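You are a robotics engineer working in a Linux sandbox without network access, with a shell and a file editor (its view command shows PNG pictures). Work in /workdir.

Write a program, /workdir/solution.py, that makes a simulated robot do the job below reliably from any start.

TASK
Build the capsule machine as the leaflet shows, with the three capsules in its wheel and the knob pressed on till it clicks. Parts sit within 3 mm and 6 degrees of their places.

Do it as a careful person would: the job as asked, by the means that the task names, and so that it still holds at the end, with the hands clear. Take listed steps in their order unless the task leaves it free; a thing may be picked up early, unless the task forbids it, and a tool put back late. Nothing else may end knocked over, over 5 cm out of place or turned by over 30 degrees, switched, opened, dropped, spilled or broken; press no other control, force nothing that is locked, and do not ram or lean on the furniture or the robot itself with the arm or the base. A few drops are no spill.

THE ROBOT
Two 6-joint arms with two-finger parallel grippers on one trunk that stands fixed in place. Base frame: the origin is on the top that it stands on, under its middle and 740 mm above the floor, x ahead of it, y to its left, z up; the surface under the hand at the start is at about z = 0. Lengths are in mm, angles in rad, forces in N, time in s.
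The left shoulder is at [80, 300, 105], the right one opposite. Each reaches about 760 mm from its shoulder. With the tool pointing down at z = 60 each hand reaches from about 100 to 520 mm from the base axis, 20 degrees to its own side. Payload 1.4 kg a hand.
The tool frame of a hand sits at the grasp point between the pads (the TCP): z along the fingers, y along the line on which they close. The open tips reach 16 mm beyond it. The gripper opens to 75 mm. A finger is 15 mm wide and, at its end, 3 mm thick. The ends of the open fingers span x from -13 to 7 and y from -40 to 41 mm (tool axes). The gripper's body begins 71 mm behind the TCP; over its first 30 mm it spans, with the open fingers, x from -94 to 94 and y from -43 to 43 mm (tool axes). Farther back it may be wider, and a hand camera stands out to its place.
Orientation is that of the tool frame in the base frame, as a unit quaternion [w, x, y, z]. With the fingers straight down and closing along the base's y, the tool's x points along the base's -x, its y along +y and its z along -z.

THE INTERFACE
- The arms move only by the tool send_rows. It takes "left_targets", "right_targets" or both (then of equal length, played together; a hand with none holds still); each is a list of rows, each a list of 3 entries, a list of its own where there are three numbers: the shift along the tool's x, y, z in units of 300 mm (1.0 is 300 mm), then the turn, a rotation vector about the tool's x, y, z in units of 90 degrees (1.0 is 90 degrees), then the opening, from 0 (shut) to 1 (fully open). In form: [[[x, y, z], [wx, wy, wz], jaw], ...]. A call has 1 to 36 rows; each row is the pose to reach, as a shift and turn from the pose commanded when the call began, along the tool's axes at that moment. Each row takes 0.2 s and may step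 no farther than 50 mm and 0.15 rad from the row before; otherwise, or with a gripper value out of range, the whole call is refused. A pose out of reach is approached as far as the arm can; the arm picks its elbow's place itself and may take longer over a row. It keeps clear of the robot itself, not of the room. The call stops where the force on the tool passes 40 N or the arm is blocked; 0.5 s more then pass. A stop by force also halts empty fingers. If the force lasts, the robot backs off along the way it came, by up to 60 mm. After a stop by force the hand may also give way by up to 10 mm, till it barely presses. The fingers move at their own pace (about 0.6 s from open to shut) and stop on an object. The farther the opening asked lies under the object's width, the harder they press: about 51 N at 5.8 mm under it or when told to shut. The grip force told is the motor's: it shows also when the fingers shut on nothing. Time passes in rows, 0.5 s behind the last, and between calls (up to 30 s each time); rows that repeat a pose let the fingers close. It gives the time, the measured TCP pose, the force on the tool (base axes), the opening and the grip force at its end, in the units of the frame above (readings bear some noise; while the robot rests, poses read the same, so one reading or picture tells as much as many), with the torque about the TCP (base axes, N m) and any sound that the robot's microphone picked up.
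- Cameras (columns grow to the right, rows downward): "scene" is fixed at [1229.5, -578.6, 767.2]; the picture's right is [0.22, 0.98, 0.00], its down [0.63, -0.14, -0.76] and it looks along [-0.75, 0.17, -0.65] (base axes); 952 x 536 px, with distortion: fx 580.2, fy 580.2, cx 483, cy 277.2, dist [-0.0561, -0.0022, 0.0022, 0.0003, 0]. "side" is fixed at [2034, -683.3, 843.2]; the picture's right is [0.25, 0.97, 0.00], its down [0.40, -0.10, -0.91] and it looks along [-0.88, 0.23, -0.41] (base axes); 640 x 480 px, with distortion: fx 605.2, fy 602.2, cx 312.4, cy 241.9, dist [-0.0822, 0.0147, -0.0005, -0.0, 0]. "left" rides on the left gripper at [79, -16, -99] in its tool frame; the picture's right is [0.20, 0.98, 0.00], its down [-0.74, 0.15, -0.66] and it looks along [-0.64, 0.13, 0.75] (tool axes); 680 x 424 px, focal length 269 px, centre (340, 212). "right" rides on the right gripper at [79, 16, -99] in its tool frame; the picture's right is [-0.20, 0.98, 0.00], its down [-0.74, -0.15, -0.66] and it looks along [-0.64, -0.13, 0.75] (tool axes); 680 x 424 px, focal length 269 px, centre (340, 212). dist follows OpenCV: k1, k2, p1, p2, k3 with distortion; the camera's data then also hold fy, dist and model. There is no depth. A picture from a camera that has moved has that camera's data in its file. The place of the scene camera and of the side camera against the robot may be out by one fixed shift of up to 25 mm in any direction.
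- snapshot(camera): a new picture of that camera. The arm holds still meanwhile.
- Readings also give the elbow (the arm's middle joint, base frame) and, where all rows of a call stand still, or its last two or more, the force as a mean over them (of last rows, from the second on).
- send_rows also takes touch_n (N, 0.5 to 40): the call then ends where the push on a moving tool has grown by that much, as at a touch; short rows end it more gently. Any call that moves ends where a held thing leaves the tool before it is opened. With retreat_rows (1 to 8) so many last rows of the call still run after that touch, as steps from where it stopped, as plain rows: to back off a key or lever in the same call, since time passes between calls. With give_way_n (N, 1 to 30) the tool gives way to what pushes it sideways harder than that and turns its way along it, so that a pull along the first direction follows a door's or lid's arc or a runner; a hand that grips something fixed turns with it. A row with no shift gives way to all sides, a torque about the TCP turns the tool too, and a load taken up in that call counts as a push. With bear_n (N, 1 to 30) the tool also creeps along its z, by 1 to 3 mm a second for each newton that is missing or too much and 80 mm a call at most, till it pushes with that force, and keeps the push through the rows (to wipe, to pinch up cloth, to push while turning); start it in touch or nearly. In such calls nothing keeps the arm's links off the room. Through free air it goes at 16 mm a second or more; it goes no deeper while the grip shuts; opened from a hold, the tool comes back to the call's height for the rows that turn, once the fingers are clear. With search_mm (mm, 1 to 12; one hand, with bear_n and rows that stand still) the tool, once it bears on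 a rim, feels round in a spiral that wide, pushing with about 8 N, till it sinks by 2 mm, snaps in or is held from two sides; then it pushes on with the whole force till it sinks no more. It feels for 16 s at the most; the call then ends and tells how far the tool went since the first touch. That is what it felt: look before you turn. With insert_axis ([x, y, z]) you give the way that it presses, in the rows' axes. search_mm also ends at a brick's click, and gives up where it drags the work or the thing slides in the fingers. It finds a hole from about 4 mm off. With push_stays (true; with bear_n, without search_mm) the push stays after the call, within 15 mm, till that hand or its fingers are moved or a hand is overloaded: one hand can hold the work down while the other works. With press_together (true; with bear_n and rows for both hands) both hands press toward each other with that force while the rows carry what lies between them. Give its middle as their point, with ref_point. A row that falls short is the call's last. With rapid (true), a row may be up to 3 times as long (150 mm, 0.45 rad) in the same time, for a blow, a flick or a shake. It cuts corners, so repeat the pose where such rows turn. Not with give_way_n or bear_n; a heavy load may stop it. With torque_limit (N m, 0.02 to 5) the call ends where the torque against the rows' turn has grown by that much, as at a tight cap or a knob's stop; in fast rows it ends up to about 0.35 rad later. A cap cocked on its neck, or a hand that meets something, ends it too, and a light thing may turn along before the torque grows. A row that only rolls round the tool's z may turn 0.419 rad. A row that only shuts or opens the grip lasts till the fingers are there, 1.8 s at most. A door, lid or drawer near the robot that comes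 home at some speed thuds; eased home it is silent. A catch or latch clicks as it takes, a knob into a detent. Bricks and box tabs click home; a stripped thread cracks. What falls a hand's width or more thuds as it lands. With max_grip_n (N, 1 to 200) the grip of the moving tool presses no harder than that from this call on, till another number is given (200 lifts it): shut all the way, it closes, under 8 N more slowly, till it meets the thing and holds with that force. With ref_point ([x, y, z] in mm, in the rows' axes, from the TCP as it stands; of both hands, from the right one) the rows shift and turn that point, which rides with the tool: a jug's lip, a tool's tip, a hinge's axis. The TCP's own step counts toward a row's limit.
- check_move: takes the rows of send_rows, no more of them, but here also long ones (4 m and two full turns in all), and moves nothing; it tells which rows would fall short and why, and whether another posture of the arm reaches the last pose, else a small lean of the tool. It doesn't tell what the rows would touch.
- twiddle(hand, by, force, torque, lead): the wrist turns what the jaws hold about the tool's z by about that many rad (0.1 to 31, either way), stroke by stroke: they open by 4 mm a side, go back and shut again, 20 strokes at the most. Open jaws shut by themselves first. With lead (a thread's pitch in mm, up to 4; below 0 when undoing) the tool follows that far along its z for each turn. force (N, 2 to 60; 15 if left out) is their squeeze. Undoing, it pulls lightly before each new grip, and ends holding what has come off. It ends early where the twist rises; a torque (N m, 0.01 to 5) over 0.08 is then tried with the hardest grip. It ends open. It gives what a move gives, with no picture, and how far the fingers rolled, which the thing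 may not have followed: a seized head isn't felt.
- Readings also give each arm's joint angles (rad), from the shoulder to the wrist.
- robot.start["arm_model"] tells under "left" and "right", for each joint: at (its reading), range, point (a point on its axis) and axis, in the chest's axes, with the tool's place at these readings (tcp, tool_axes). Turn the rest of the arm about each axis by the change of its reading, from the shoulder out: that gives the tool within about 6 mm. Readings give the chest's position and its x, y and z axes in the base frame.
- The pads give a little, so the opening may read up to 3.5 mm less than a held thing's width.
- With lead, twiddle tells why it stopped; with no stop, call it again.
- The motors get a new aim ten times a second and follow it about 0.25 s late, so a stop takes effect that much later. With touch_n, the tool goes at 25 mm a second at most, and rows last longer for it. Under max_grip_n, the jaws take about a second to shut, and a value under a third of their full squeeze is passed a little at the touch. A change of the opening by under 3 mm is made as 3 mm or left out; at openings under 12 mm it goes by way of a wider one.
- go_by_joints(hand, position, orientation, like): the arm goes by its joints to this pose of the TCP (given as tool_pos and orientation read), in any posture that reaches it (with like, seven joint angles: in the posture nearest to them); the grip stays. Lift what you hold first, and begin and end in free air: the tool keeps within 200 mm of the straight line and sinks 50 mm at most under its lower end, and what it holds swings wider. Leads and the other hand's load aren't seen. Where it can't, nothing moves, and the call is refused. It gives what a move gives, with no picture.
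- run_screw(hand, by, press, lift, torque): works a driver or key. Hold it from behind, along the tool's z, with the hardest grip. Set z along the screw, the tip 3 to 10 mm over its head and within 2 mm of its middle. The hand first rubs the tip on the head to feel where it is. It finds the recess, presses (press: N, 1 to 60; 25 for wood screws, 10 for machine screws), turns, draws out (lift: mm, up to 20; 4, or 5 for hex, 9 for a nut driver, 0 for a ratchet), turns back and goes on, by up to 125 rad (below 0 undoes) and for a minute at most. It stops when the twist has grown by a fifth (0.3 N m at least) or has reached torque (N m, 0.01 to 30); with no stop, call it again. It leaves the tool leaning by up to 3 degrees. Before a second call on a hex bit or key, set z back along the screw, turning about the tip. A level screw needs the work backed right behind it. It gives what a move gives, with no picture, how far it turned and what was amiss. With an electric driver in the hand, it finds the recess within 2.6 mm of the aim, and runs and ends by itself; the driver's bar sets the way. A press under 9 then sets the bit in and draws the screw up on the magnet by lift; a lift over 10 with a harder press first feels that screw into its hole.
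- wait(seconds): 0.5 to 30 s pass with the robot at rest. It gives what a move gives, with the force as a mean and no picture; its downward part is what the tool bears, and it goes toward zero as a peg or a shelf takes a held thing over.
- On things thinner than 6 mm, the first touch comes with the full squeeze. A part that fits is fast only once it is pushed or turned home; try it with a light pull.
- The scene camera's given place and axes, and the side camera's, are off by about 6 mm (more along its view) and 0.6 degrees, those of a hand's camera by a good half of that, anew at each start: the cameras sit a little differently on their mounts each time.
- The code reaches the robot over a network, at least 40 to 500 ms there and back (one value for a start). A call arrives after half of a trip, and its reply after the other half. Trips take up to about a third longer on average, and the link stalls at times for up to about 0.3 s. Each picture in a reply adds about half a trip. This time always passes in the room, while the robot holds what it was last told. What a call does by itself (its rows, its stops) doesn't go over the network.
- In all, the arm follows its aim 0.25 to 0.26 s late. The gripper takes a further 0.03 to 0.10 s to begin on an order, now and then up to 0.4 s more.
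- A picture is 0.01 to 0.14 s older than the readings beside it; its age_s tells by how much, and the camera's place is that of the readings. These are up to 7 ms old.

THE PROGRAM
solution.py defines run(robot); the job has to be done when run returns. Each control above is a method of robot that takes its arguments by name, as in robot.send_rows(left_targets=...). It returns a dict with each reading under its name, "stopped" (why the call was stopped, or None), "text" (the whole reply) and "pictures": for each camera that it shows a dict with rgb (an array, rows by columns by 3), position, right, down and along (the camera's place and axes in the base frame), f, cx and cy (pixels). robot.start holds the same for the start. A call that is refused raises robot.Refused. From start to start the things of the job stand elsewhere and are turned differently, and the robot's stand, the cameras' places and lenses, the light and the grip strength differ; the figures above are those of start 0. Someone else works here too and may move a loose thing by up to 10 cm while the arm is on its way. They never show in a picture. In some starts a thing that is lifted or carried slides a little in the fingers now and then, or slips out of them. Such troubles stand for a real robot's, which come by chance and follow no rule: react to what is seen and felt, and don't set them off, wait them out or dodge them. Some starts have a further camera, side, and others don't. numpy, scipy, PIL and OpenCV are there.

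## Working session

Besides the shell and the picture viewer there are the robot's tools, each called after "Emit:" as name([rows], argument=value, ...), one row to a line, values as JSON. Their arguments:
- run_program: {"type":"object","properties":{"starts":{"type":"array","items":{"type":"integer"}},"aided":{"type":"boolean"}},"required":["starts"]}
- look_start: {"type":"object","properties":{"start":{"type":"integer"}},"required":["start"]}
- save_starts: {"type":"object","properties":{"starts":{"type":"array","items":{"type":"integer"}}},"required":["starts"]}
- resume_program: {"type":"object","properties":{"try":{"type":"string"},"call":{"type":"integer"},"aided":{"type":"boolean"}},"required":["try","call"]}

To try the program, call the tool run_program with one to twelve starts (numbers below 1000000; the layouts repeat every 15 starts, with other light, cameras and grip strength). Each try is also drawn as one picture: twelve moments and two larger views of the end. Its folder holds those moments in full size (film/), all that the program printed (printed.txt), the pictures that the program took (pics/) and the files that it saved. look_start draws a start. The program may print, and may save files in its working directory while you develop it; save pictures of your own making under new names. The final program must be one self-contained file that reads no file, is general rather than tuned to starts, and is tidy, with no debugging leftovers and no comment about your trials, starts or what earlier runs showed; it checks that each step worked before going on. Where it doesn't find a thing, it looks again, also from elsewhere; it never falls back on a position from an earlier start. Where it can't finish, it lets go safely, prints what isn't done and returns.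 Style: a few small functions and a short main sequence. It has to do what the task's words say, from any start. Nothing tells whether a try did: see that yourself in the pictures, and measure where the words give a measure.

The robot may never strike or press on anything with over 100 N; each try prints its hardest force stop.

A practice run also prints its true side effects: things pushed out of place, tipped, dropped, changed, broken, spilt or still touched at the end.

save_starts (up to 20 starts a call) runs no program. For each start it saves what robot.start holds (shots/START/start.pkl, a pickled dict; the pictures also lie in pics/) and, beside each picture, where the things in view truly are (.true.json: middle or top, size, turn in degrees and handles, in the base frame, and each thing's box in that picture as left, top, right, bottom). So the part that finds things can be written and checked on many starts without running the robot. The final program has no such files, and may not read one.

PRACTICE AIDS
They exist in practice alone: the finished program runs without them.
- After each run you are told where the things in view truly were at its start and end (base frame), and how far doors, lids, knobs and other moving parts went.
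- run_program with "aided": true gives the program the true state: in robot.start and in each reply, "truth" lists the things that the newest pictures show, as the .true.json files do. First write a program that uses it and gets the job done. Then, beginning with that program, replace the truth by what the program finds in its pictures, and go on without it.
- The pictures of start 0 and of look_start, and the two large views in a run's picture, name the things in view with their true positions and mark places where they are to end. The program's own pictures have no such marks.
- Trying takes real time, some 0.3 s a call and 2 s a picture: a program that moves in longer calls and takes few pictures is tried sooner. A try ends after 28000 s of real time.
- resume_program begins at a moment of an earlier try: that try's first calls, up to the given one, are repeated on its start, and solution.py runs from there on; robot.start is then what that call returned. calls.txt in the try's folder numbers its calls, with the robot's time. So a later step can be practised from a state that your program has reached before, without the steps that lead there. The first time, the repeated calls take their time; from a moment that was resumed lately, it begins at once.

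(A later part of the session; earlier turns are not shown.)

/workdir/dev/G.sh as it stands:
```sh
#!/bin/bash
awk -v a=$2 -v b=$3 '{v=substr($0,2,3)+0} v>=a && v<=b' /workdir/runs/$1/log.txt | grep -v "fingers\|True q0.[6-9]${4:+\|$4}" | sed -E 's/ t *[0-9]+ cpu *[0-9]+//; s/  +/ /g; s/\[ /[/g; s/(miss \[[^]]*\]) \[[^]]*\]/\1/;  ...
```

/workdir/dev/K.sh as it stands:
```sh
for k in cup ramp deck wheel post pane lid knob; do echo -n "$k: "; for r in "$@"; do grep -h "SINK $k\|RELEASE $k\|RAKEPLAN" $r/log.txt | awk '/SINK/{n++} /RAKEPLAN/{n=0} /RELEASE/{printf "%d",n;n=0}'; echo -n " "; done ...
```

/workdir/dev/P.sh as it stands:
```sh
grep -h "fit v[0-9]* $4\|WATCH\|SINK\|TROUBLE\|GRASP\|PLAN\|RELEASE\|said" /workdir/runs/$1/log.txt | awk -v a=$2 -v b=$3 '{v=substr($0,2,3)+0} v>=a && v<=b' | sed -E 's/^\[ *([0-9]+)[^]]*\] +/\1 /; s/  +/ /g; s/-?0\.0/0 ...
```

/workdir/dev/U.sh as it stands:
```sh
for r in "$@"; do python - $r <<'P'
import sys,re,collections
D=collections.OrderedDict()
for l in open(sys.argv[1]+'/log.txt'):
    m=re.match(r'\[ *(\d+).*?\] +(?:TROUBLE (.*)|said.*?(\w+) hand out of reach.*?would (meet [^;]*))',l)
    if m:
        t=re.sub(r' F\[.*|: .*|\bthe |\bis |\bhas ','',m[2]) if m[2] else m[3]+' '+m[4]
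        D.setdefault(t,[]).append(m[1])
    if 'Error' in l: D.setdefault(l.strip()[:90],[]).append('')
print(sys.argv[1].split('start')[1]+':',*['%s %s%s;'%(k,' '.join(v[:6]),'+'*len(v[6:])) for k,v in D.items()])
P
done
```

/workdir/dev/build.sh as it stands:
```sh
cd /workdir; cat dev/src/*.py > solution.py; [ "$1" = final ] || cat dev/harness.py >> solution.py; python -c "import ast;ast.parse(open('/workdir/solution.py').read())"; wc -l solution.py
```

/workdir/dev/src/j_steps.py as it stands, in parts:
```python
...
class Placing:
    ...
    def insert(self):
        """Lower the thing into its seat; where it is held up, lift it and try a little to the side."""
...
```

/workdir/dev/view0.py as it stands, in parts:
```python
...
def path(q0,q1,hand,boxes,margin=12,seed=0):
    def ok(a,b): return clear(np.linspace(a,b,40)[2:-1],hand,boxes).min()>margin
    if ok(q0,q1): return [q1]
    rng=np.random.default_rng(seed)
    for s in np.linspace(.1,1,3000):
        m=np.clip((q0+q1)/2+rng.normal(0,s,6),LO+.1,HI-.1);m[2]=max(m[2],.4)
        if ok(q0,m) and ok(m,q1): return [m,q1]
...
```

View /workdir/tmp/a.png

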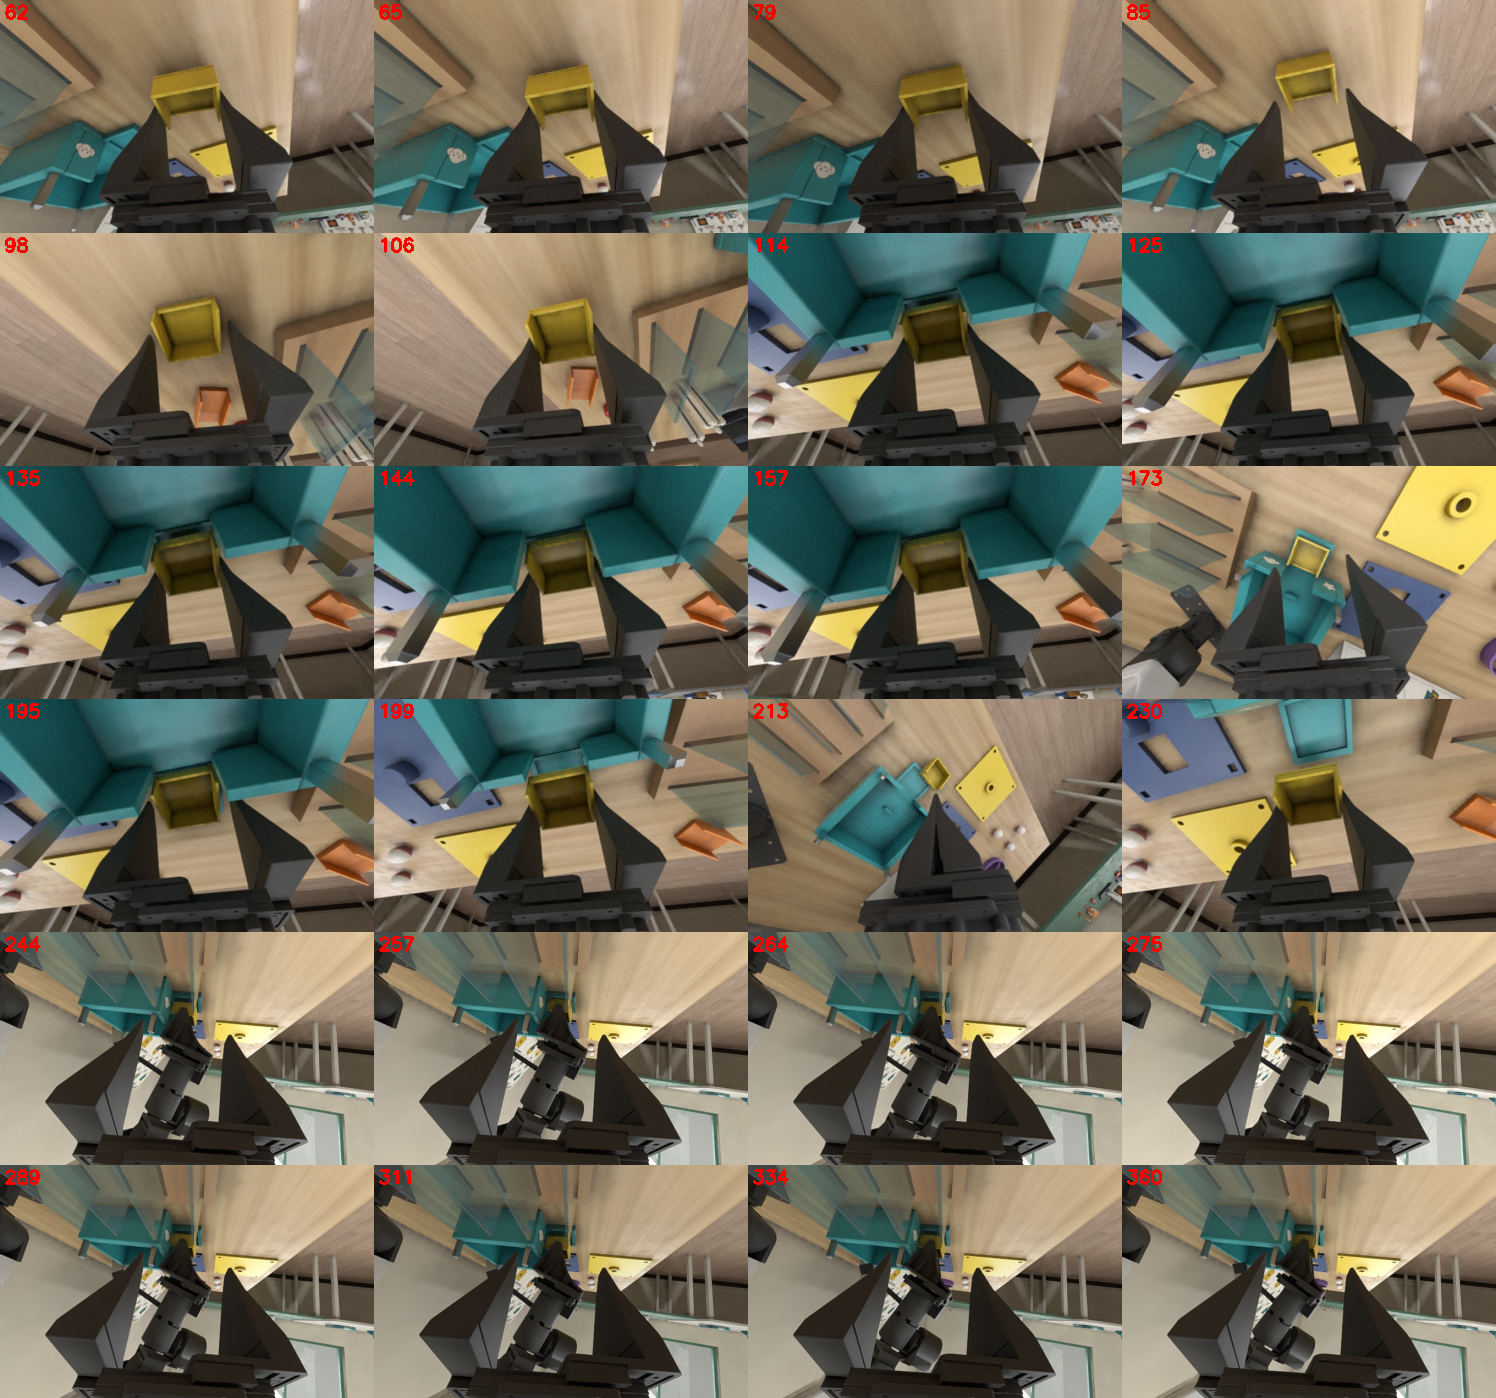

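```bash
cd /workdir && for f in runs/0[23]*/log.txt; do awk -v f=$f '/PLAN|RAKE/{p=$0} /GRASP/{g=NR;m=""} /move [rl]/{m=m" "$0} /TROUBLE.*lost its load/{sub(/.*PLAN/,"",p); n=gsub(/move/,"move",m); print f, substr($0,1,12), substr(p,1,16), "moves since grasp", n}' $f; done; rm -rf runs/039_start2{10,11,12,14,15,16,17,18,20}/pics.none; sed -n 1,121p dev/harness.py | cut -c1-210 | sed -n 20,121p
```

```text
runs/026_start65/log.txt [ 74 c282 t   capsule1 r 723  moves since grasp 0
runs/026_start65/log.txt [304 c1118 t  lid right merit moves since grasp 1
runs/034_start185/log.txt [174 c616 t1  post3 right mer moves since grasp 0
runs/036_start204/log.txt [322 c1107 t  lid right merit moves since grasp 1
runs/036_start208/log.txt [296 c1034 t  pane2 right mer moves since grasp 1
runs/037_start207/log.txt [ 82 c288 t   deck right meri moves since grasp 0
def log(*a): print('[%3d c%3d t%4.0f cpu%3.0f]'%(_S['n'],_S['calls'],_S['clock'],time.process_time()-_S['t0']),*a,file=open('log.txt','a'))
def _name(sc,b): return b.kind+(str(sc.all(b.kind).index(b)) if COUNTS.get(b.kind,1)>1 else '')
def _v(t): return ' '.join('%.1f'%x for x in np.r_[t[:3],t[3:]/DEG])
def _wrap(owner,name):
    def deco(f):
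        old=owner[name] if isinstance(owner,dict) else getattr(owner,name)
        def new(*a,**k): return f(old,*a,**k)
        if isinstance(owner,dict): owner[name]=new
        else: setattr(owner,name,new)
    return deco
_NAME={'machine housing':'housing','capsule ramp':'ramp','catch cup':'cup','deck plate':'deck','dosing wheel':'wheel','prize capsule':'capsule','grooved post':'post','window pane':'pane'}
def _true(p):
    tr=_S.pop('truth',None)
    if not tr or p.seat.frame is not p.rig.scene.housing: return ''
    P=[(_NAME.get(t['name'],t['name']),about(Z,t.get('yaw',0)*DEG,[*t['centre'][:2],t['foot_top_z'][0]])) for t in (tr['things'] if isinstance(tr,dict) else tr) if 'centre' in t]
    for n,T in P:
        if n=='housing': _S['H']=T@pose((0,30,0))
    c=[twist(inv(p.goal)@inv(_S['H'])@T) for n,T in P if n==p.body.kind and 'H' in _S]
    if not c: return ''
    e=min(c,key=lambda e:norm(e[:3]));per=PERIOD.get(p.body.kind,360) or 360
    return 'TRUE %.1f %.1f %.1f yaw %.1f'%(*e[:3],(e[5]/DEG+per/2)%per-per/2)
def _install():
    @_wrap(Rig,'call')
    def _(old,rig,tool,**k):
        r=old(rig,tool,**k);_S['clock']=r['clock'];_S['calls']+=1;_S['reply']=r
        extra=[l for l in r['text'].split('\n') if not l.startswith(('left_','right_','chest ','clock','right joints allow','left joints allow','stops so far'))]
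        if extra: log('   said',extra)
        if r.get('truth'): _S['truth']=r['truth']
        return r
    @_wrap(Scene,'new_view')
    def _(old,sc,cam,pic):
        _S['n']+=1;_S['calls']+=_S['n']>1
        ok,png=cv2.imencode('.png',pic['rgb'])
        _dump('v%03d.pkl'%_S['n'],sc,camera=cam,picture={**pic,'rgb':png})
        log('view',cam);v=old(sc,cam,pic);v.n=_S['n'];return v
    @_wrap(Scene,'fit')
    def _(old,sc,view,body,*a,**k):
        before=body.seen_from(view.frame);r=old(sc,view,body,*a,**k);m=_S['m']
        log('   fit v%d'%view.n,_name(sc,body),r,'q%.2f n%d s%.1f |'%(m.quality,m.count,getattr(m,'surprise',0)),_v(twist(inv(before)@body.seen_from(view.frame))));return r
    @_wrap(Match,'__init__')
    def _(old,m,*a,**k): old(m,*a,**k);_S['m']=m
    @_wrap(Scene,'fit_fingers')
    def _(old,sc,view,arm):
        b=arm.fingers[0].seen_from(arm.eye);old(sc,view,arm);m=_S['m'];log('   fingers q%.2f n%d |'%(m.quality,m.count),_v(twist(inv(b)@arm.fingers[0].seen_from(arm.eye))))
    @_wrap(Scene,'find')
    def _(old,sc,body,views):
        r=old(sc,body,views);log('find',_name(sc,body),r,_v(twist(body.world)) if r else '');return r
    @_wrap(Rig,'follow')
    def _(old,rig,arm,path,*a,**k):
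        t=old(rig,arm,path,*a,**k);A,B=arm.links(path[-1])[6],arm.tool.world
        log('   move',arm.hand[0],'%.0f'%norm(arm.links(path[0])[6][:3,3]-A[:3,3]),'to',A[:3,3].round(),'miss',(B-A)[:3,3].round(1),((arm.q-path[-1])/DEG).round(1),'F',np.round(_S['reply'][arm.hand+'_ft_force']
    @_wrap(Rig,'play')
    def _(old,rig,arm,commands,*a,**k):
        q0,c0=arm.q,arm.command
        try: return old(rig,arm,commands,*a,**k)
        finally: _S['last']='F%s dq%s'%(arm.force.round(),((arm.q-np.atleast_2d(commands)[-1])/DEG).round(1));open('plays.txt','a').write(' '.join('%.3f'%x for x in np.r_[_S['calls'],arm.side,bool(arm.held),np.
    @_wrap(Trouble,'__init__')
    def _(old,t,*a): old(t,*a);log('TROUBLE',*a,*([_S.get('last')] if 'held up' in a[0] else []))
    @_wrap(globals(),'plan_next')
    def _(old,sc,bodies,seats):
        p=old(sc,bodies,seats);log('PLAN',_name(sc,p.body),p.arm.hand,'merit %.0f'%p.merit,'tilt %.0f'%(np.arccos(-p.grip[2,2])/DEG),'grip',p.grip[:3,3].round(),'to',getattr(p.seat.frame,'kind','table'),_v(twis
    @_wrap(globals(),'advance')
    def _(old,rig):
        _dump('c%03d.pkl'%_S['calls'],rig.scene,S={k:_S[k] for k in('n','calls','clock')});log('ADVANCE',empty_seats(rig.scene)[0].kind);return old(rig)
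    @_wrap(globals(),'plan_rake')
    def _(old,sc,arm,w,c):
        p=old(sc,arm,w,c);R=lambda T:norm(T[:2,3]-[60,-300]);log('RAKEPLAN',_name(sc,c),'r %.0f'%R(c.world),p and 'merit %.0f tilt %.0f z %.0f from %s to %s r %.0f'%(p.merit,np.arccos(-p.grip[2,2])/DEG,p.grip[2
    @_wrap(globals(),'grasp')
    def _(old,rig,arm,body,grip):
        a=twist(inv(grip)@arm.tool.seen_from(body));old(rig,arm,body,grip);log('GRASP off',_v(a),'->',_v(twist(inv(grip)@inv(body.local))),'open',arm.opening,_S['reply'][arm.hand+'_finger_force'])
    for nm in ('watch','sink','release','press'):
        @_wrap(Placing,nm)
        def _(old,p,*a,nm=nm):
            try: return old(p,*a)
            finally: log(' '+nm.upper(),p.body.kind,_v(p.offset()),'| m%.0f'%p.mouth,_true(p) if nm!='sink' else '')
    @_wrap(Rig,'look')
    def _(old,rig,*a,**k):
        R=rig.robot
        class W:
            def snapshot(s,**kk):
                r=R.snapshot(**kk)
                if r.get('truth'): _S['truth']=r['truth']
                return r
        rig.robot=W()
        try: return old(rig,*a,**k)
        finally: rig.robot=R
    'Fake' in globals() or exec(open('/workdir/dev/hooks.py').read(),globals())
_run=run
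def run(robot):
    _install()
    try: globals().get('dev_run',_run)(robot)
    except Exception: log(traceback.format_exc())
    log('END rss',resource.getrusage(resource.RUSAGE_SELF).ru_maxrss//1024)
def _resume(robot,name):
    d=_load('/workdir/runs/%s.pkl'%name);_S.update(d.get('S',{}));rig=Rig.__new__(Rig);rig.robot,rig.scene,rig.clicks=robot,d['scene'],0;_S['reply']=robot.start
    for b in rig.scene.bodies:
        if b.kind in SHAPES: b.shape=SHAPES[b.kind]
    for a in rig.scene.arms.values(): a.__dict__.setdefault('extra',np.zeros(6))
    steps=rig.scene.steps=leaflet_steps(rig.scene.housing)
    for b in rig.scene.bodies:
        if b.seat: b.seat=min([s for st in steps for s in st if s.kind==b.kind],key=lambda s:norm(s.place[:2,3]-b.seat.place[:2,3]))
    return rig
```

```bash
cd /workdir && python - <<'E'
import sys
sys.path.insert(0,'dev'); from ed import sub
sub('k','''        with contextlib.suppress(Trouble):
            return task(rig, *arguments)
''','''        try:
            return task(rig, *arguments)
        except Trouble as trouble:
            print('Trying again:', trouble)
''')
E
rm -rf runs/039_start2{10,11,12,14,15,16,17,18,20}/pics; bash dev/build.sh; du -sh runs/; df -h runs | tail -1
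```

```text
2227 solution.py
1.2G	runs/
/dev/vda        252G  2.9G   79G   4% /
```

Emit:
run_program(starts=[219,221,222,223,224,213,234,226])

```text
start 219: the program ran to its end; ended at 2276 s after 1240 calls; force stops 0; side effects: none; picture: runs/040_start219/film.png
truly, at the start (base frame, mm): machine housing middle [308.0, -291.0, 54.0], turned 133.0 degrees; capsule ramp middle [329.0, 29.0, 20.0], turned 14.0 degrees; catch cup middle [455.0, -191.0, 14.0], turned -124.0 degrees; deck plate middle [456.0, -400.0, 14.0], turned 137.0 degrees; dosing wheel middle [666.0, -578.0, 59.0], turned 111.0 degrees; prize capsule middle [650.0, -411.0, 15.0], turned 9.0 degrees; prize capsule middle [727.0, -478.0, 15.0], turned -17.0 degrees; prize capsule middle [758.0, -414.0, 15.0], turned -176.0 degrees; grooved post middle [130.0, -20.0, 47.0], turned 104.0 degrees; window pane middle [263.0, -73.0, 52.0], turned 130.0 degrees; grooved post middle [170.0, 80.0, 47.0], turned 129.0 degrees; window pane middle [224.0, -105.0, 52.0], turned 130.0 degrees; grooved post middle [17.0, -81.0, 47.0], turned 162.0 degrees; window pane middle [186.0, -137.0, 52.0], turned 130.0 degrees; grooved post middle [99.0, 34.0, 47.0], turned 136.0 degrees; window pane middle [148.0, -169.0, 52.0], turned 130.0 degrees
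truly, at the end (base frame, mm): machine housing middle [308.0, -291.0, 54.0], turned 133.0 degrees; capsule ramp middle [318.0, -281.0, 30.0], turned 134.0 degrees; catch cup middle [363.0, -239.0, 20.0], turned 133.0 degrees; deck plate middle [287.0, -312.0, 86.0], turned 133.0 degrees; dosing wheel middle [287.0, -313.0, 139.0], turned -135.0 degrees; prize capsule middle [262.0, -336.0, 95.0], turned 48.0 degrees; prize capsule middle [261.0, -289.0, 95.0], turned -24.0 degrees; prize capsule middle [309.0, -336.0, 95.0], turned 118.0 degrees; grooved post middle [284.0, -408.0, 127.0], turned -47.0 degrees; window pane middle [333.0, -361.0, 122.0], turned 44.0 degrees; grooved post middle [190.0, -310.0, 127.0], turned 43.0 degrees; window pane middle [335.0, -265.0, 122.0], turned 134.0 degrees; grooved post middle [382.0, -314.0, 127.0], turned 133.0 degrees; window pane middle [240.0, -263.0, 122.0], turned 43.0 degrees; grooved post middle [289.0, -216.0, 127.0], turned 46.0 degrees; window pane middle [237.0, -359.0, 122.0], turned -47.0 degrees
Trying again: the wheel has moved
Trying again: no clear way for the right arm
Trying again: no clear way for the right arm
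The capsule machine is built.

start 221: the program ran to its end; ended at 1568 s after 1206 calls; force stops 0; side effects: none; picture: runs/040_start221/film.png
truly, at the start (base frame, mm): machine housing middle [439.0, -226.0, 54.0], turned -44.0 degrees; capsule ramp middle [279.0, -384.0, 20.0], turned 3.0 degrees; catch cup middle [265.0, 90.0, 14.0], turned -14.0 degrees; deck plate middle [506.0, -433.0, 14.0], turned 141.0 degrees; dosing wheel middle [729.0, -448.0, 59.0], turned 39.0 degrees; prize capsule middle [816.0, -386.0, 15.0], turned 8.0 degrees; prize capsule middle [617.0, -561.0, 15.0], turned 172.0 degrees; prize capsule middle [529.0, -591.0, 15.0], turned -89.0 degrees; grooved post middle [147.0, -46.0, 47.0], turned 125.0 degrees; window pane middle [294.0, -70.0, 52.0], turned 144.0 degrees; grooved post middle [194.0, 109.0, 47.0], turned 140.0 degrees; window pane middle [265.0, -111.0, 52.0], turned 144.0 degrees; grooved post middle [33.0, -183.0, 47.0], turned 120.0 degrees; window pane middle [235.0, -151.0, 52.0], turned 144.0 degrees; grooved post middle [137.0, 13.0, 47.0], turned 172.0 degrees; window pane middle [206.0, -192.0, 52.0], turned 144.0 degrees
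truly, at the end (base frame, mm): machine housing middle [439.0, -226.0, 54.0], turned -44.0 degrees; capsule ramp middle [429.0, -237.0, 30.0], turned -44.0 degrees; catch cup middle [386.0, -281.0, 20.0], turned -44.0 degrees; deck plate middle [460.0, -205.0, 86.0], turned -44.0 degrees; dosing wheel middle [461.0, -205.0, 139.0], turned 47.0 degrees; prize capsule middle [484.0, -226.0, 96.0], turned 19.0 degrees; prize capsule middle [483.0, -180.0, 95.0], turned -123.0 degrees; prize capsule middle [435.0, -177.0, 96.0], turned -87.0 degrees; grooved post middle [556.0, -202.0, 127.0], turned 46.0 degrees; window pane middle [506.0, -155.0, 122.0], turned 136.0 degrees; grooved post middle [461.0, -301.0, 127.0], turned 47.0 degrees; window pane middle [509.0, -251.0, 122.0], turned -134.0 degrees; grooved post middle [457.0, -109.0, 127.0], turned -134.0 degrees; window pane middle [411.0, -157.0, 122.0], turned -134.0 degrees; grooved post middle [363.0, -207.0, 127.0], turned 138.0 degrees; window pane middle [412.0, -253.0, 122.0], turned 136.0 degrees
The capsule machine is built.

start 222: the program ran to its end; ended at 1563 s after 1061 calls; force stops 0; side effects: none; picture: runs/040_start222/film.png
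truly, at the start (base frame, mm): machine housing middle [323.0, -308.0, 54.0], turned 129.0 degrees; capsule ramp middle [220.0, 100.0, 20.0], turned -164.0 degrees; catch cup middle [398.0, -154.0, 14.0], turned 37.0 degrees; deck plate middle [417.0, -496.0, 14.0], turned 130.0 degrees; dosing wheel middle [546.0, -610.0, 59.0], turned 43.0 degrees; prize capsule middle [656.0, -478.0, 15.0], turned -143.0 degrees; prize capsule middle [713.0, -536.0, 15.0], turned -133.0 degrees; prize capsule middle [684.0, -616.0, 15.0], turned -137.0 degrees; grooved post middle [293.0, -37.0, 47.0], turned 150.0 degrees; window pane middle [260.0, -95.0, 52.0], turned 135.0 degrees; grooved post middle [152.0, -33.0, 47.0], turned 151.0 degrees; window pane middle [225.0, -130.0, 52.0], turned 135.0 degrees; grooved post middle [55.0, -127.0, 47.0], turned 106.0 degrees; window pane middle [189.0, -165.0, 52.0], turned 135.0 degrees; grooved post middle [2.0, -102.0, 47.0], turned 104.0 degrees; window pane middle [153.0, -200.0, 52.0], turned 135.0 degrees
truly, at the end (base frame, mm): machine housing middle [323.0, -308.0, 54.0], turned 129.0 degrees; capsule ramp middle [334.0, -300.0, 30.0], turned 129.0 degrees; catch cup middle [383.0, -261.0, 20.0], turned 129.0 degrees; deck plate middle [299.0, -326.0, 86.0], turned 129.0 degrees; dosing wheel middle [299.0, -327.0, 139.0], turned 129.0 degrees; prize capsule middle [271.0, -347.0, 95.0], turned -106.0 degrees; prize capsule middle [286.0, -292.0, 95.0], turned -103.0 degrees; prize capsule middle [324.0, -347.0, 95.0], turned -136.0 degrees; grooved post middle [310.0, -231.0, 127.0], turned 129.0 degrees; window pane middle [258.0, -274.0, 122.0], turned 38.0 degrees; grooved post middle [203.0, -317.0, 127.0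], turned 39.0 degrees; window pane middle [247.0, -370.0, 122.0], turned 129.0 degrees; grooved post middle [289.0, -423.0, 127.0], turned 39.0 degrees; window pane middle [342.0, -380.0, 122.0], turned 39.0 degrees; grooved post middle [395.0, -338.0, 127.0], turned -51.0 degrees; window pane middle [353.0, -285.0, 122.0], turned 128.0 degrees
The capsule machine is built.

start 223: the program ran to its end; ended at 1695 s after 1136 calls; force stops 0; side effects: none; picture: runs/040_start223/film.png
truly, at the start (base frame, mm): machine housing middle [419.0, -234.0, 54.0], turned 125.0 degrees; capsule ramp middle [202.0, -410.0, 20.0], turned -134.0 degrees; catch cup middle [315.0, 8.0, 14.0], turned 139.0 degrees; deck plate middle [485.0, -446.0, 14.0], turned 133.0 degrees; dosing wheel middle [564.0, -587.0, 59.0], turned 47.0 degrees; prize capsule middle [779.0, -565.0, 15.0], turned 96.0 degrees; prize capsule middle [673.0, -470.0, 15.0], turned 158.0 degrees; prize capsule middle [811.0, -473.0, 15.0], turned 124.0 degrees; grooved post middle [166.0, -4.0, 47.0], turned 126.0 degrees; window pane middle [257.0, -81.0, 52.0], turned 137.0 degrees; grooved post middle [230.0, 60.0, 47.0], turned 104.0 degrees; window pane middle [223.0, -118.0, 52.0], turned 137.0 degrees; grooved post middle [59.0, -81.0, 47.0], turned 143.0 degrees; window pane middle [188.0, -154.0, 52.0], turned 137.0 degrees; grooved post middle [87.0, 21.0, 47.0], turned 165.0 degrees; window pane middle [154.0, -190.0, 52.0], turned 137.0 degrees
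truly, at the end (base frame, mm): machine housing middle [419.0, -234.0, 54.0], turned 125.0 degrees; capsule ramp middle [431.0, -226.0, 30.0], turned 125.0 degrees; catch cup middle [482.0, -190.0, 20.0], turned 124.0 degrees; deck plate middle [394.0, -250.0, 86.0], turned 125.0 degrees; dosing wheel middle [395.0, -251.0, 139.0], turned 128.0 degrees; prize capsule middle [368.0, -228.0, 96.0], turned 59.0 degrees; prize capsule middle [365.0, -269.0, 95.0], turned -164.0 degrees; prize capsule middle [412.0, -280.0, 95.0], turned -141.0 degrees; grooved post middle [378.0, -346.0, 127.0], turned 35.0 degrees; window pane middle [434.0, -306.0, 122.0], turned -145.0 degrees; grooved post middle [300.0, -234.0, 127.0], turned 124.0 degrees; window pane middle [356.0, -196.0, 122.0], turned -145.0 degrees; grooved post middle [489.0, -268.0, 127.0], turned 125.0 degrees; window pane middle [450.0, -212.0, 122.0], turned 125.0 degrees; grooved post middle [411.0, -156.0, 127.0], turned -142.0 degrees; window pane middle [339.0, -291.0, 122.0], turned 125.0 degrees
Trying again: the wheel has moved
The capsule machine is built.

start 224: the program ran to its end; ended at 1776 s after 1062 calls; force stops 0; side effects: none; picture: runs/040_start224/film.png
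truly, at the start (base frame, mm): machine housing middle [375.0, -269.0, 54.0], turned 146.0 degrees; capsule ramp middle [446.0, -74.0, 20.0], turned 106.0 degrees; catch cup middle [317.0, 84.0, 14.0], turned 144.0 degrees; deck plate middle [489.0, -456.0, 14.0], turned 136.0 degrees; dosing wheel middle [644.0, -656.0, 59.0], turned 168.0 degrees; prize capsule middle [522.0, -604.0, 15.0], turned 159.0 degrees; prize capsule middle [594.0, -536.0, 15.0], turned -166.0 degrees; prize capsule middle [729.0, -578.0, 15.0], turned -93.0 degrees; grooved post middle [203.0, 12.0, 47.0], turned 140.0 degrees; window pane middle [290.0, -81.0, 52.0], turned 127.0 degrees; grooved post middle [162.0, -7.0, 47.0], turned 142.0 degrees; window pane middle [250.0, -111.0, 52.0], turned 127.0 degrees; grooved post middle [60.0, -170.0, 47.0], turned 130.0 degrees; window pane middle [210.0, -141.0, 52.0], turned 127.0 degrees; grooved post middle [65.0, -103.0, 47.0], turned 157.0 degrees; window pane middle [170.0, -171.0, 52.0], turned 127.0 degrees
truly, at the end (base frame, mm): machine housing middle [375.0, -269.0, 54.0], turned 146.0 degrees; capsule ramp middle [383.0, -257.0, 30.0], turned 146.0 degrees; catch cup middle [418.0, -205.0, 20.0], turned 147.0 degrees; deck plate middle [358.0, -294.0, 86.0], turned 146.0 degrees; dosing wheel middle [359.0, -294.0, 139.0], turned -124.0 degrees; prize capsule middle [340.0, -323.0, 95.0], turned -122.0 degrees; prize capsule middle [330.0, -275.0, 95.0], turned -147.0 degrees; prize capsule middle [387.0, -312.0, 95.0], turned -101.0 degrees; grooved post middle [453.0, -275.0, 127.0], turned 56.0 degrees; window pane middle [321.0, -350.0, 122.0], turned 146.0 degrees; grooved post middle [264.0, -312.0, 127.0],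 turned 57.0 degrees; window pane middle [397.0, -238.0, 122.0], turned 146.0 degrees; grooved post middle [378.0, -388.0, 127.0], turned 57.0 degrees; window pane middle [302.0, -255.0, 122.0], turned 56.0 degrees; grooved post middle [340.0, -199.0, 127.0], turned 146.0 degrees; window pane middle [415.0, -331.0, 122.0], turned 56.0 degrees
The capsule machine is built.

start 213: the program ran to its end; ended at 1477 s after 1017 calls; force stops 0; side effects: none; picture: runs/040_start213/film.png
truly, at the start (base frame, mm): machine housing middle [392.0, -249.0, 54.0], turned 131.0 degrees; capsule ramp middle [201.0, -396.0, 20.0], turned -25.0 degrees; catch cup middle [267.0, 68.0, 14.0], turned 171.0 degrees; deck plate middle [494.0, -481.0, 14.0], turned 125.0 degrees; dosing wheel middle [645.0, -617.0, 59.0], turned -131.0 degrees; prize capsule middle [662.0, -468.0, 15.0], turned -121.0 degrees; prize capsule middle [717.0, -545.0, 15.0], turned 108.0 degrees; prize capsule middle [543.0, -647.0, 15.0], turned -126.0 degrees; grooved post middle [278.0, -28.0, 47.0], turned 98.0 degrees; window pane middle [265.0, -109.0, 52.0], turned 127.0 degrees; grooved post middle [138.0, 47.0, 47.0], turned 165.0 degrees; window pane middle [225.0, -139.0, 52.0], turned 127.0 degrees; grooved post middle [62.0, -93.0, 47.0], turned 157.0 degrees; window pane middle [185.0, -169.0, 52.0], turned 127.0 degrees; grooved post middle [-17.0, -104.0, 47.0], turned 165.0 degrees; window pane middle [145.0, -199.0, 52.0], turned 127.0 degrees
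truly, at the end (base frame, mm): machine housing middle [393.0, -249.0, 54.0], turned 131.0 degrees; capsule ramp middle [403.0, -239.0, 30.0], turned 131.0 degrees; catch cup middle [451.0, -199.0, 20.0], turned 131.0 degrees; deck plate middle [371.0, -268.0, 86.0], turned 131.0 degrees; dosing wheel middle [371.0, -269.0, 139.0], turned -140.0 degrees; prize capsule middle [338.0, -283.0, 95.0], turned -89.0 degrees; prize capsule middle [392.0, -293.0, 95.0], turned 85.0 degrees; prize capsule middle [355.0, -241.0, 96.0], turned -92.0 degrees; grooved post middle [376.0, -172.0, 127.0], turned 131.0 degrees; window pane middle [421.0, -223.0, 122.0], turned 131.0 degrees; grooved post middle [466.0, -275.0, 127.0], turned 132.0 degrees; window pane middle [325.0, -218.0, 122.0], turned -139.0 degrees; grooved post middle [364.0, -365.0, 127.0], turned -49.0 degrees; window pane middle [319.0, -314.0, 122.0], turned -49.0 degrees; grooved post middle [274.0, -262.0, 127.0], turned 131.0 degrees; window pane middle [414.0, -320.0, 122.0], turned 41.0 degrees
The capsule machine is built.

start 234: the program ran to its end; ended at 2109 s after 1277 calls; force stops 0; side effects: none; picture: runs/040_start234/film.png
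truly, at the start (base frame, mm): machine housing middle [308.0, -291.0, 54.0], turned 133.0 degrees; capsule ramp middle [329.0, 29.0, 20.0], turned 14.0 degrees; catch cup middle [455.0, -191.0, 14.0], turned -124.0 degrees; deck plate middle [456.0, -400.0, 14.0], turned 137.0 degrees; dosing wheel middle [666.0, -578.0, 59.0], turned 111.0 degrees; prize capsule middle [650.0, -411.0, 15.0], turned 9.0 degrees; prize capsule middle [727.0, -478.0, 15.0], turned -17.0 degrees; prize capsule middle [758.0, -414.0, 15.0], turned -176.0 degrees; grooved post middle [130.0, -20.0, 47.0], turned 104.0 degrees; window pane middle [263.0, -73.0, 52.0], turned 130.0 degrees; grooved post middle [170.0, 80.0, 47.0], turned 129.0 degrees; window pane middle [224.0, -105.0, 52.0], turned 130.0 degrees; grooved post middle [17.0, -81.0, 47.0], turned 162.0 degrees; window pane middle [186.0, -137.0, 52.0], turned 130.0 degrees; grooved post middle [99.0, 34.0, 47.0], turned 136.0 degrees; window pane middle [148.0, -169.0, 52.0], turned 130.0 degrees
truly, at the end (base frame, mm): machine housing middle [308.0, -291.0, 54.0], turned 133.0 degrees; capsule ramp middle [317.0, -282.0, 30.0], turned 134.0 degrees; catch cup middle [363.0, -239.0, 20.0], turned 133.0 degrees; deck plate middle [285.0, -312.0, 86.0], turned 133.0 degrees; dosing wheel middle [286.0, -312.0, 139.0], turned 136.0 degrees; prize capsule middle [260.0, -290.0, 95.0], turned -23.0 degrees; prize capsule middle [265.0, -337.0, 95.0], turned -83.0 degrees; prize capsule middle [303.0, -342.0, 95.0], turned 17.0 degrees; grooved post middle [289.0, -216.0, 127.0], turned 45.0 degrees; window pane middle [240.0, -263.0, 122.0], turned 43.0 degrees; grooved post middle [190.0, -309.0, 127.0], turned 43.0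 degrees; window pane middle [333.0, -362.0, 122.0], turned -137.0 degrees; grooved post middle [382.0, -315.0, 127.0], turned 133.0 degrees; window pane middle [336.0, -266.0, 122.0], turned -47.0 degrees; grooved post middle [284.0, -408.0, 127.0], turned -47.0 degrees; window pane middle [237.0, -359.0, 122.0], turned -47.0 degrees
The capsule machine is built.

start 226: the program ran to its end; ended at 1635 s after 1233 calls; force stops 0; side effects: none; picture: runs/040_start226/film.png
truly, at the start (base frame, mm): machine housing middle [354.0, -309.0, 54.0], turned -48.0 degrees; capsule ramp middle [519.0, -171.0, 20.0], turned 91.0 degrees; catch cup middle [354.0, -2.0, 14.0], turned -57.0 degrees; deck plate middle [491.0, -435.0, 14.0], turned 137.0 degrees; dosing wheel middle [617.0, -591.0, 59.0], turned 167.0 degrees; prize capsule middle [705.0, -500.0, 15.0], turned -63.0 degrees; prize capsule middle [775.0, -555.0, 15.0], turned -97.0 degrees; prize capsule middle [759.0, -465.0, 15.0], turned 114.0 degrees; grooved post middle [239.0, 66.0, 47.0], turned 145.0 degrees; window pane middle [259.0, -117.0, 52.0], turned 144.0 degrees; grooved post middle [134.0, 56.0, 47.0], turned 135.0 degrees; window pane middle [229.0, -157.0, 52.0], turned 144.0 degrees; grooved post middle [66.0, -135.0, 47.0], turned 117.0 degrees; window pane middle [199.0, -197.0, 52.0], turned 144.0 degrees; grooved post middle [-7.0, -126.0, 47.0], turned 132.0 degrees; window pane middle [169.0, -238.0, 52.0], turned 144.0 degrees
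truly, at the end (base frame, mm): machine housing middle [354.0, -309.0, 54.0], turned -48.0 degrees; capsule ramp middle [344.0, -319.0, 30.0], turned -49.0 degrees; catch cup middle [296.0, -361.0, 20.0], turned -48.0 degrees; deck plate middle [377.0, -290.0, 86.0], turned -48.0 degrees; dosing wheel middle [377.0, -290.0, 139.0], turned -139.0 degrees; prize capsule middle [352.0, -265.0, 95.0], turned -100.0 degrees; prize capsule middle [401.0, -317.0, 95.0], turned -128.0 degrees; prize capsule middle [402.0, -267.0, 95.0], turned -178.0 degrees; grooved post middle [280.0, -284.0, 127.0], turned 132.0 degrees; window pane middle [422.0, -340.0, 122.0], turned -139.0 degrees; grooved post middle [382.0, -193.0, 127.0], turned 43.0 degrees; window pane middle [428.0, -244.0, 122.0], turned 132.0 degrees; grooved post middle [371.0, -385.0, 127.0], turned 45.0 degrees; window pane middle [332.0, -238.0, 122.0], turned -139.0 degrees; grooved post middle [473.0, -295.0, 127.0], turned 132.0 degrees; window pane middle [326.0, -335.0, 122.0], turned 132.0 degrees
Trying again: the right arm is held up
The capsule machine is built.
```

```bash
cd /workdir; bash dev/U.sh runs/040_*; bash dev/K.sh runs/040_* | cut -c1-330; du -sh runs/
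```

```text
213:
219: wheel moved 81; no clear way for right arm 188 188 188 189 189;
221: left meet the robot's body 204 204 204 204 204 205++++;
222: no clear way for right arm 172;
223: wheel moved 71;
224:
226: right arm held up 95;
234: no place to look from for right arm 312;
cup: 1 11 2 1 1 1 2 11 
ramp: 4 11 1 1 11 4 11 11 
deck: 1 1 1 1 1 1 1 1 
wheel: 2 21 21 21 2 21 21 23 
post: 1111 1111 11111 1211 1111 1111 1111 1121 
pane: 1111 2121 3112 1111 1111 1111 1211 1111 
lid: 1 2 1 1 1 1 2 1 
knob: 1 2 1 2 2 1 3 1 
5.4G	runs/
```

```bash
cd /workdir && for s in 213 224; do grep -n "ADVANCE" runs/040_start$s/log.txt | head -5 | cut -c1-60|tr '\n' ' '; echo; bash dev/P.sh 040_start$s 20 75 ramp | grep -v "^[0-9]* ramp True" | cut -c1-140; done
```

```text
76:[  9 c 27 t  75 cpu 14] ADVANCE cup 181:[ 24 c 80 t 148 cpu 17] ADVANCE ramp 398:[ 55 c181 t 272 cpu 22] ADVANCE deck 511:[ 70 c232 t 342 cpu 26] ADVANCE wheel 550:[ 76 c256 t 381 cpu 31] ADVANCE wheel 
21 WATCH cup -0.5 -0.2 14.1 -0.1 -0.1 0.2  
21 SINK cup 0.2 -0.4 -1.6 -0.1 -0.1 0  
23 WATCH cup -0.6 0 -0.1 0 -0.3 0  
23 RELEASE cup 0 0 0 0 0 0  
25 True q0.73 n127 | 0 0.2 -0.1 0 0 0.1
25 PLAN ramp right merit 30 tilt 16 grip [ 0. 2. 26.] to housing 0 -44.7 10 0 0 0
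27 True q0.76 n261 | 1.3 -0.1 0.5 -0.2 -0.2 0
28 True q0.78 n260 | -0.5 0.2 0.3 -0.1 0 0
29 True q0.78 n264 | -0.8 0.3 0 -0.1 0.2 0.1
29 GRASP off -0.4 0.1 -0.6 -0.3 0 0.2 -> -1.1 0.3 -0.6 -0.4 0.1 0.2 open 43.6 55.7
30 True q0.77 n229 | 0 -0.6 0.4 -0.2 0.1 0.1
33 True q0.77 n229 | 0.1 0.2 0.1 0.1 -0.3 -0.1
34 True q0.79 n147 | 1.0 0 0.2 0.1 -0.1 0
34 WATCH ramp -3.8 3.2 75.8 0.5 0.5 -1.1  
35 True q0.77 n229 | -0.2 0 0 -0.1 0 -0.1
36 True q0.64 n52 | 0.1 0 -0.1 -0.1 0.1 0
36 WATCH ramp -0.1 1.3 20.2 0.2 0.1 -0.3  
36 SINK ramp -0.3 0.1 10.3 0.1 -0.2 -0.3  
37 True q0.76 n229 | 0 0 0 0.1 -0.1 0.1
38 True q0.68 n37 | 0.1 0.3 -0.1 0 0 0
38 WATCH ramp 0 -1.5 12.4 -0.3 0 -0.3  
39 True q0.75 n229 .1
40 True q0.59 n52 | 0 -0.3 -0.2 0.1 0.1 -0.1
40 WATCH ramp 1.5 -0.5 18.8 0.5 -0.4 -0.2  
41 True q0.78 n229 | 0 0 0.1 -0.1 -0.1 0
42 True q0.59 n56 | -0.1 -0.2 0 0 0 -0.1
42 WATCH ramp -0.1 -0.4 21.8 0 -0.1 0.1  
42 SINK ramp -0.4 -1.6 10.6 -0.4 0.3 0  
43 True q0.75 n229 .1
44 True q0.62 n41 | 0.1 0.3 0 -0.1 0 -0.1
44 WATCH ramp -2.0 -2.2 12.9 -0.7 0.6 0  
45 True q0.76 n229 | 0 0 0 0.1 -0.1 0
46 True q0.60 n50 | -0.1 -0.4 -0.1 0 0.1 -0.2
46 WATCH ramp -2.3 -0.6 18.5 -0.1 0.1 -0.1  
47 True q0.77 n229 | 0 0.1 0.1 0 -0.1 0.1
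48 True q0.67 n56 | 0 0.1 0.2 0 0 0
48 WATCH ramp -1.3 0.2 23.0 -0.2 0 0  
48 SINK ramp 0.4 -0.3 4.5 -0.3 0.1 -0.4  
49 True q0.73 n229 | 0 0 0 0.1 0 0
50 True q0.65 n33 | 0 0.3 0.1 0 0 0
50 WATCH ramp -1.1 -0.2 6.7 -0.3 0.4 -0.5  
51 True q0.77 n229 | 0 0 0 0 -0.1 0
52 True q0.62 n51 | -0.1 -0.2 0 0 0 -0.1
52 WATCH ramp -0.2 0 20.7 0.1 0.1 -0.4  
52 SINK ramp 0.2 0.5 5.0 0 0.2 -0.2  
53 True q0.73 n229 | 0 0 0 0 -0.1 0.1
54 True q0.64 n32 | 0.1 0 -0.1 0 0.1 0
54 WATCH ramp -1.2 -0.1 6.8 -0.3 0.4 -0.2  
54 RELEASE ramp -1.4 -1.2 0 0 0 0  
55 True q0.69 n261 | 0.5 0.2 1.6 -1.5 -0.2 0.1
56 PLAN deck right merit 53 tilt 8 grip [ 1. 1. 25.] to housing 0 0 72.0 0 0 0
60 GRASP off 0.1 0.1 -1.4 -0.1 0 0.1 -> 0.6 0.1 -0.7 -0.1 0 0.1 open 23.0 56.2
65 WATCH deck -3.1 -0.5 52.5 -0.3 0.1 -0.6  
67 WATCH deck -0.6 -0.7 44.4 -0.2 0.1 0.2  
67 SINK deck 0.5 0.2 0.1 0 0.2 0.1  
69 WATCH deck 0.2 -0.2 0.2 -0.1 0 0  
69 RELEASE deck 0 0 0 0 0 0  
71 RAKEPLAN capsule0 r 700 merit 101 tilt 88 z 104 from [ 694. -564.] to [ 453. -474.] r 4
75 GRASP off -1.4 0.2 0.2 0 -0.3 -0.1 -> 0.1 -0.1 -0.1 0 -0.3 -0.2 open 14.8 56.5
77:[  9 c 25 t  71 cpu 14] ADVANCE cup 178:[ 24 c 72 t 149 cpu 16] ADVANCE ramp 440:[ 57 c188 t 303 cpu 22] ADVANCE deck 551:[ 72 c238 t 386 cpu 25] ADVANCE wheel 589:[ 78 c261 t 432 cpu 30] ADVANCE wheel 
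20 True q0.86 n79 | 0 -0.1 0.2 0 0 0
21 True q0.73 n306 | -0.2 -0.3 0.2 0 0 0
21 WATCH cup -0.6 -0.2 14.5 0 0 0  
21 SINK cup 0.1 -0.4 -0.1 0 -0.1 0.1  
22 True q0.87 n81 | -0.1 0.1 -0.4 0 0.1 0
23 True q0.74 n306 | 0 -0.1 0 0 0 0
23 WATCH cup -0.5 0.1 0.7 0.2 -0.1 0.1  
23 RELEASE cup 0 0 0 0 0 0  
24 True q0.84 n132 | 0.2 0.2 0 0 0 0
25 True q0.77 n145 | 0 0.1 0 0 0 0
25 PLAN ramp right merit 30 tilt 16 grip [ 0. 2. 26.] to housing 0 -44.7 10 0 0 0
27 True q0.85 n262 | -0.3 -0.5 -0.8 0 0.1 0
28 True q0.84 n261 | -0.2 -0.4 -0.7 -0.1 0.1 0
29 True q0.84 n260 | -0.2 -0.4 -0.6 -0.1 0 0
29 GRASP off -0.2 -0.5 0.9 0.1 0 0.2 -> 0.5 0 0 0.1 0 0 open 43.2 50.7
30 True q0.83 n227 | -0.2 -0.9 -0.1 -0.3 0.2 -0.1
33 True q0.81 n225 | 0.1 0.3 0.2 0.2 -0.3 0
34 True q0.68 n180 | 0.5 0 0.5 -0.2 0 0.1
34 WATCH ramp 1.8 -0.8 80 0.1 -0.2 0.5  
35 True q0.79 n226 | -0.1 0 -0.1 -0.1 0.1 0
36 False q0.44 n103 
36 WATCH ramp -0.9 1.5 21.3 0.1 -0.1 -0.3  
37 True q0.80 n227 | 0 0 0 0 0.1 0
38 False q0.45 n109 
38 WATCH ramp -0.9 0.4 22.8 0 0.4 0.1  
38 SINK ramp 0.3 1.1 2.6 0 0.3 -0.2  
39 True q0.76 n226 | 0 0 -0.1 0.1 -0.1 0
40 False q0.38 n71 
40 WATCH ramp -0.4 0.5 3.8 0 0.4 -0.1  
41 True q0.80 n226 | 0 0 0 -0.1 0 0
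42 False q0.42 n101 
42 WATCH ramp 0.5 1.4 19.7 0 0 -0.2  
42 SINK ramp -1.7 -1.6 11.0 -0.3 0.4 0.2  
43 True q0.78 n226 | 0 0 0 0.1 0 0.1
44 False q0.39 n85 
44 WATCH ramp -3.2 -2.4 12.7 -0.4 0.8 0.3  
45 True q0.80 n226 
46 False q0.39 n99 
46 WATCH ramp -4.2 -3.4 18.9 -0.1 0.4 0.1  
47 True q0.81 n226 | 0 0 0 0 -0.1 -0.1
48 False q0.43 n109 
48 WATCH ramp -0.8 -0.3 21.9 0.1 0.2 0  
48 SINK ramp 0.2 1.4 10.2 0.3 0.2 0  
49 True q0.80 n222 | 0 0 0 0.1 0 0
50 False q0.36 n77 
50 WATCH ramp 0.3 -0.4 12.0 0.2 0.3 0.3  
51 True q0.79 n222 | 0 0 0 0.1 0 0
52 False q0.45 n90 
52 WATCH ramp 4.4 2.5 18.4 0.8 -0.2 0.2  
53 True q0.81 n222 | 0 0 0 -0.1 0 0
54 False q0.41 n113 
54 WATCH ramp 0.7 -0.7 23.2 -0.1 -0.1 0.2  
54 SINK ramp 1.9 -0.1 2.1 -0.2 0.1 0  
55 True q0.76 n222 | 0 0 0 0.1 0 0
56 False q0.40 n57 
56 WATCH ramp 0.1 -0.1 3.0 -0.2 0.3 -0.1  
56 RELEASE ramp 0.4 -0.3 0 0 0 0  
57 True q0.72 n261 | 0.1 -0.1 1.4 -1.2 -0.1 0.1
58 PLAN deck right merit 53 tilt 8 grip [ 1. 0. 25.] to housing 0 0 72.0 0 0 0
62 GRASP off -0.6 0.2 -0.2 -0.1 -0.2 -0.1 -> -0.3 -0.1 -1.1 0.1 -0.2 0.1 open 23.2 51.4
67 WATCH deck -3.0 0.4 53.5 -0.3 0.6 -0.2  
69 WATCH deck 0.1 0.1 43.3 -0.1 0.1 -0.1  
69 SINK deck -0.1 -0.2 -0.1 -0.2 0.2 -0.1  
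71 WATCH deck 0 -0.2 0.2 -0.1 -0.1 -0.1  
71 RELEASE deck 0 0 0 0 0 0  
73 RAKEPLAN capsule0 r 726 merit 78 tilt 80 z 104 from [ 750. -542.] to [ 531. -452.] r 48
```

```bash
cd /workdir && bash dev/G.sh 040_start219 186 191 | cut -c1-130; echo; bash dev/G.sh 040_start226 92 97 | cut -c1-130
```

```text
186 view left
186 WATCH post 1.6 -0.4 1.2 -0.1 -0.2 0.1
186 move r 0 to [196 -306 134] miss [0.5 -0.1 -0.2] F [1 0 5]
186 move r 33 to [196 -306 166] miss [3.2 1 2.8] F [-1 -1 -2]
186 RELEASE post 0 0 0 0 0 0
187 view right
187 ADVANCE post
188 view scene
188 PLAN post3 right merit 49 tilt 40 grip [-0 -6 77] to housing -68.0 -68.0 80 0 0 180
188 move l 540 to [344 360 359] miss [0.1 1 -1.4] F [2 -0 3]
188 TROUBLE no clear way for the right arm
188 TROUBLE no clear way for the right arm
188 move r 3 to [196 -307 171] miss [1.4 0.7 1.1] F [-1 -2 -2]
188 move l 30 to [343 362 388] miss [1.2 -0.7 1.6] F [-0 0 -3]
188 TROUBLE no clear way for the right arm
188 move l 31 to [344 360 359] miss [-2 -0.1 -0.5] F [1 -1 2]
188 ADVANCE post
189 view scene
189 PLAN post3 right merit 45 tilt 32 grip [5 -0 78] to housing -68.0 -68.0 80 0 0 90
189 TROUBLE no clear way for the right arm
189 TROUBLE no clear way for the right arm
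189 move l 30 to [342 360 389] miss [0.4 -0.9 0.2] F [-0 -1 -4]
189 move r 358 to [243 -491 475] miss [1 -1.5 3.6] F [-0 -1 -1]
189 move l 28 to [344 360 359] miss [-2 -0.3 -1.8] F [1 2 3]
189 ADVANCE post
190 view scene
190 PLAN post3 right merit 39 tilt 40 grip [-0 -6 77] to housing -68.0 -68.0 80 0 0 180
190 move r 583 to [22 -86 125] miss [-0.7 -1.8 -1.1] F [-1 2 2]
191 view right
191 move r 15 to [22 -87 108] miss [-0.4 -1.7 0.7] F [-0 1 2]

92 view right
92 capsule0 None q0.00 n0 s0
93 view scene
93 WATCH wheel 0.7 0.7 24.8 -0.2 -0.1 -1.5
93 move r 3 to [763 -432 145] miss [0.3 -0.1 0.4] F [-8 3 -1]
94 view right
94 capsule0 None q0.00 n0 s0
95 view scene
95 WATCH wheel 0.8 5.0 29.6 -0.1 0.3 -1.8
95 move r 6 to [764 -437 143] miss [0 1.6 -1.5] F [-8 3 -1]
95 TROUBLE the right arm is held up F[-3 2 -1] dq[0.1 1.1 -0.8 1.3 0.3 -0.3]
95 move r 11 to [765 -437 177] miss [-0.2 0 -1.3] F [-6 2 -2]
95 move l 30 to [334 358 396] miss [3 -1 1.3] F [-0 -0 -3]
95 move l 34 to [335 359 364] miss [-2.2 0.3 -1.3] F [2 0 3]
95 ADVANCE wheel
96 view scene
96 capsule0 None q0.00 n9 s0
96 capsule1 None q0.00 n1 s0
96 RAKEPLAN capsule0 r 714 merit 101 tilt 89 z 106 from [772 -435] to [552 -382] r 488
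96 move r 23 to [771 -441 151] miss [0.2 -1.1 -11.5] F [8 -3 -1]
97 view scene
97 capsule0 None q0.46 n17 s0.4
```

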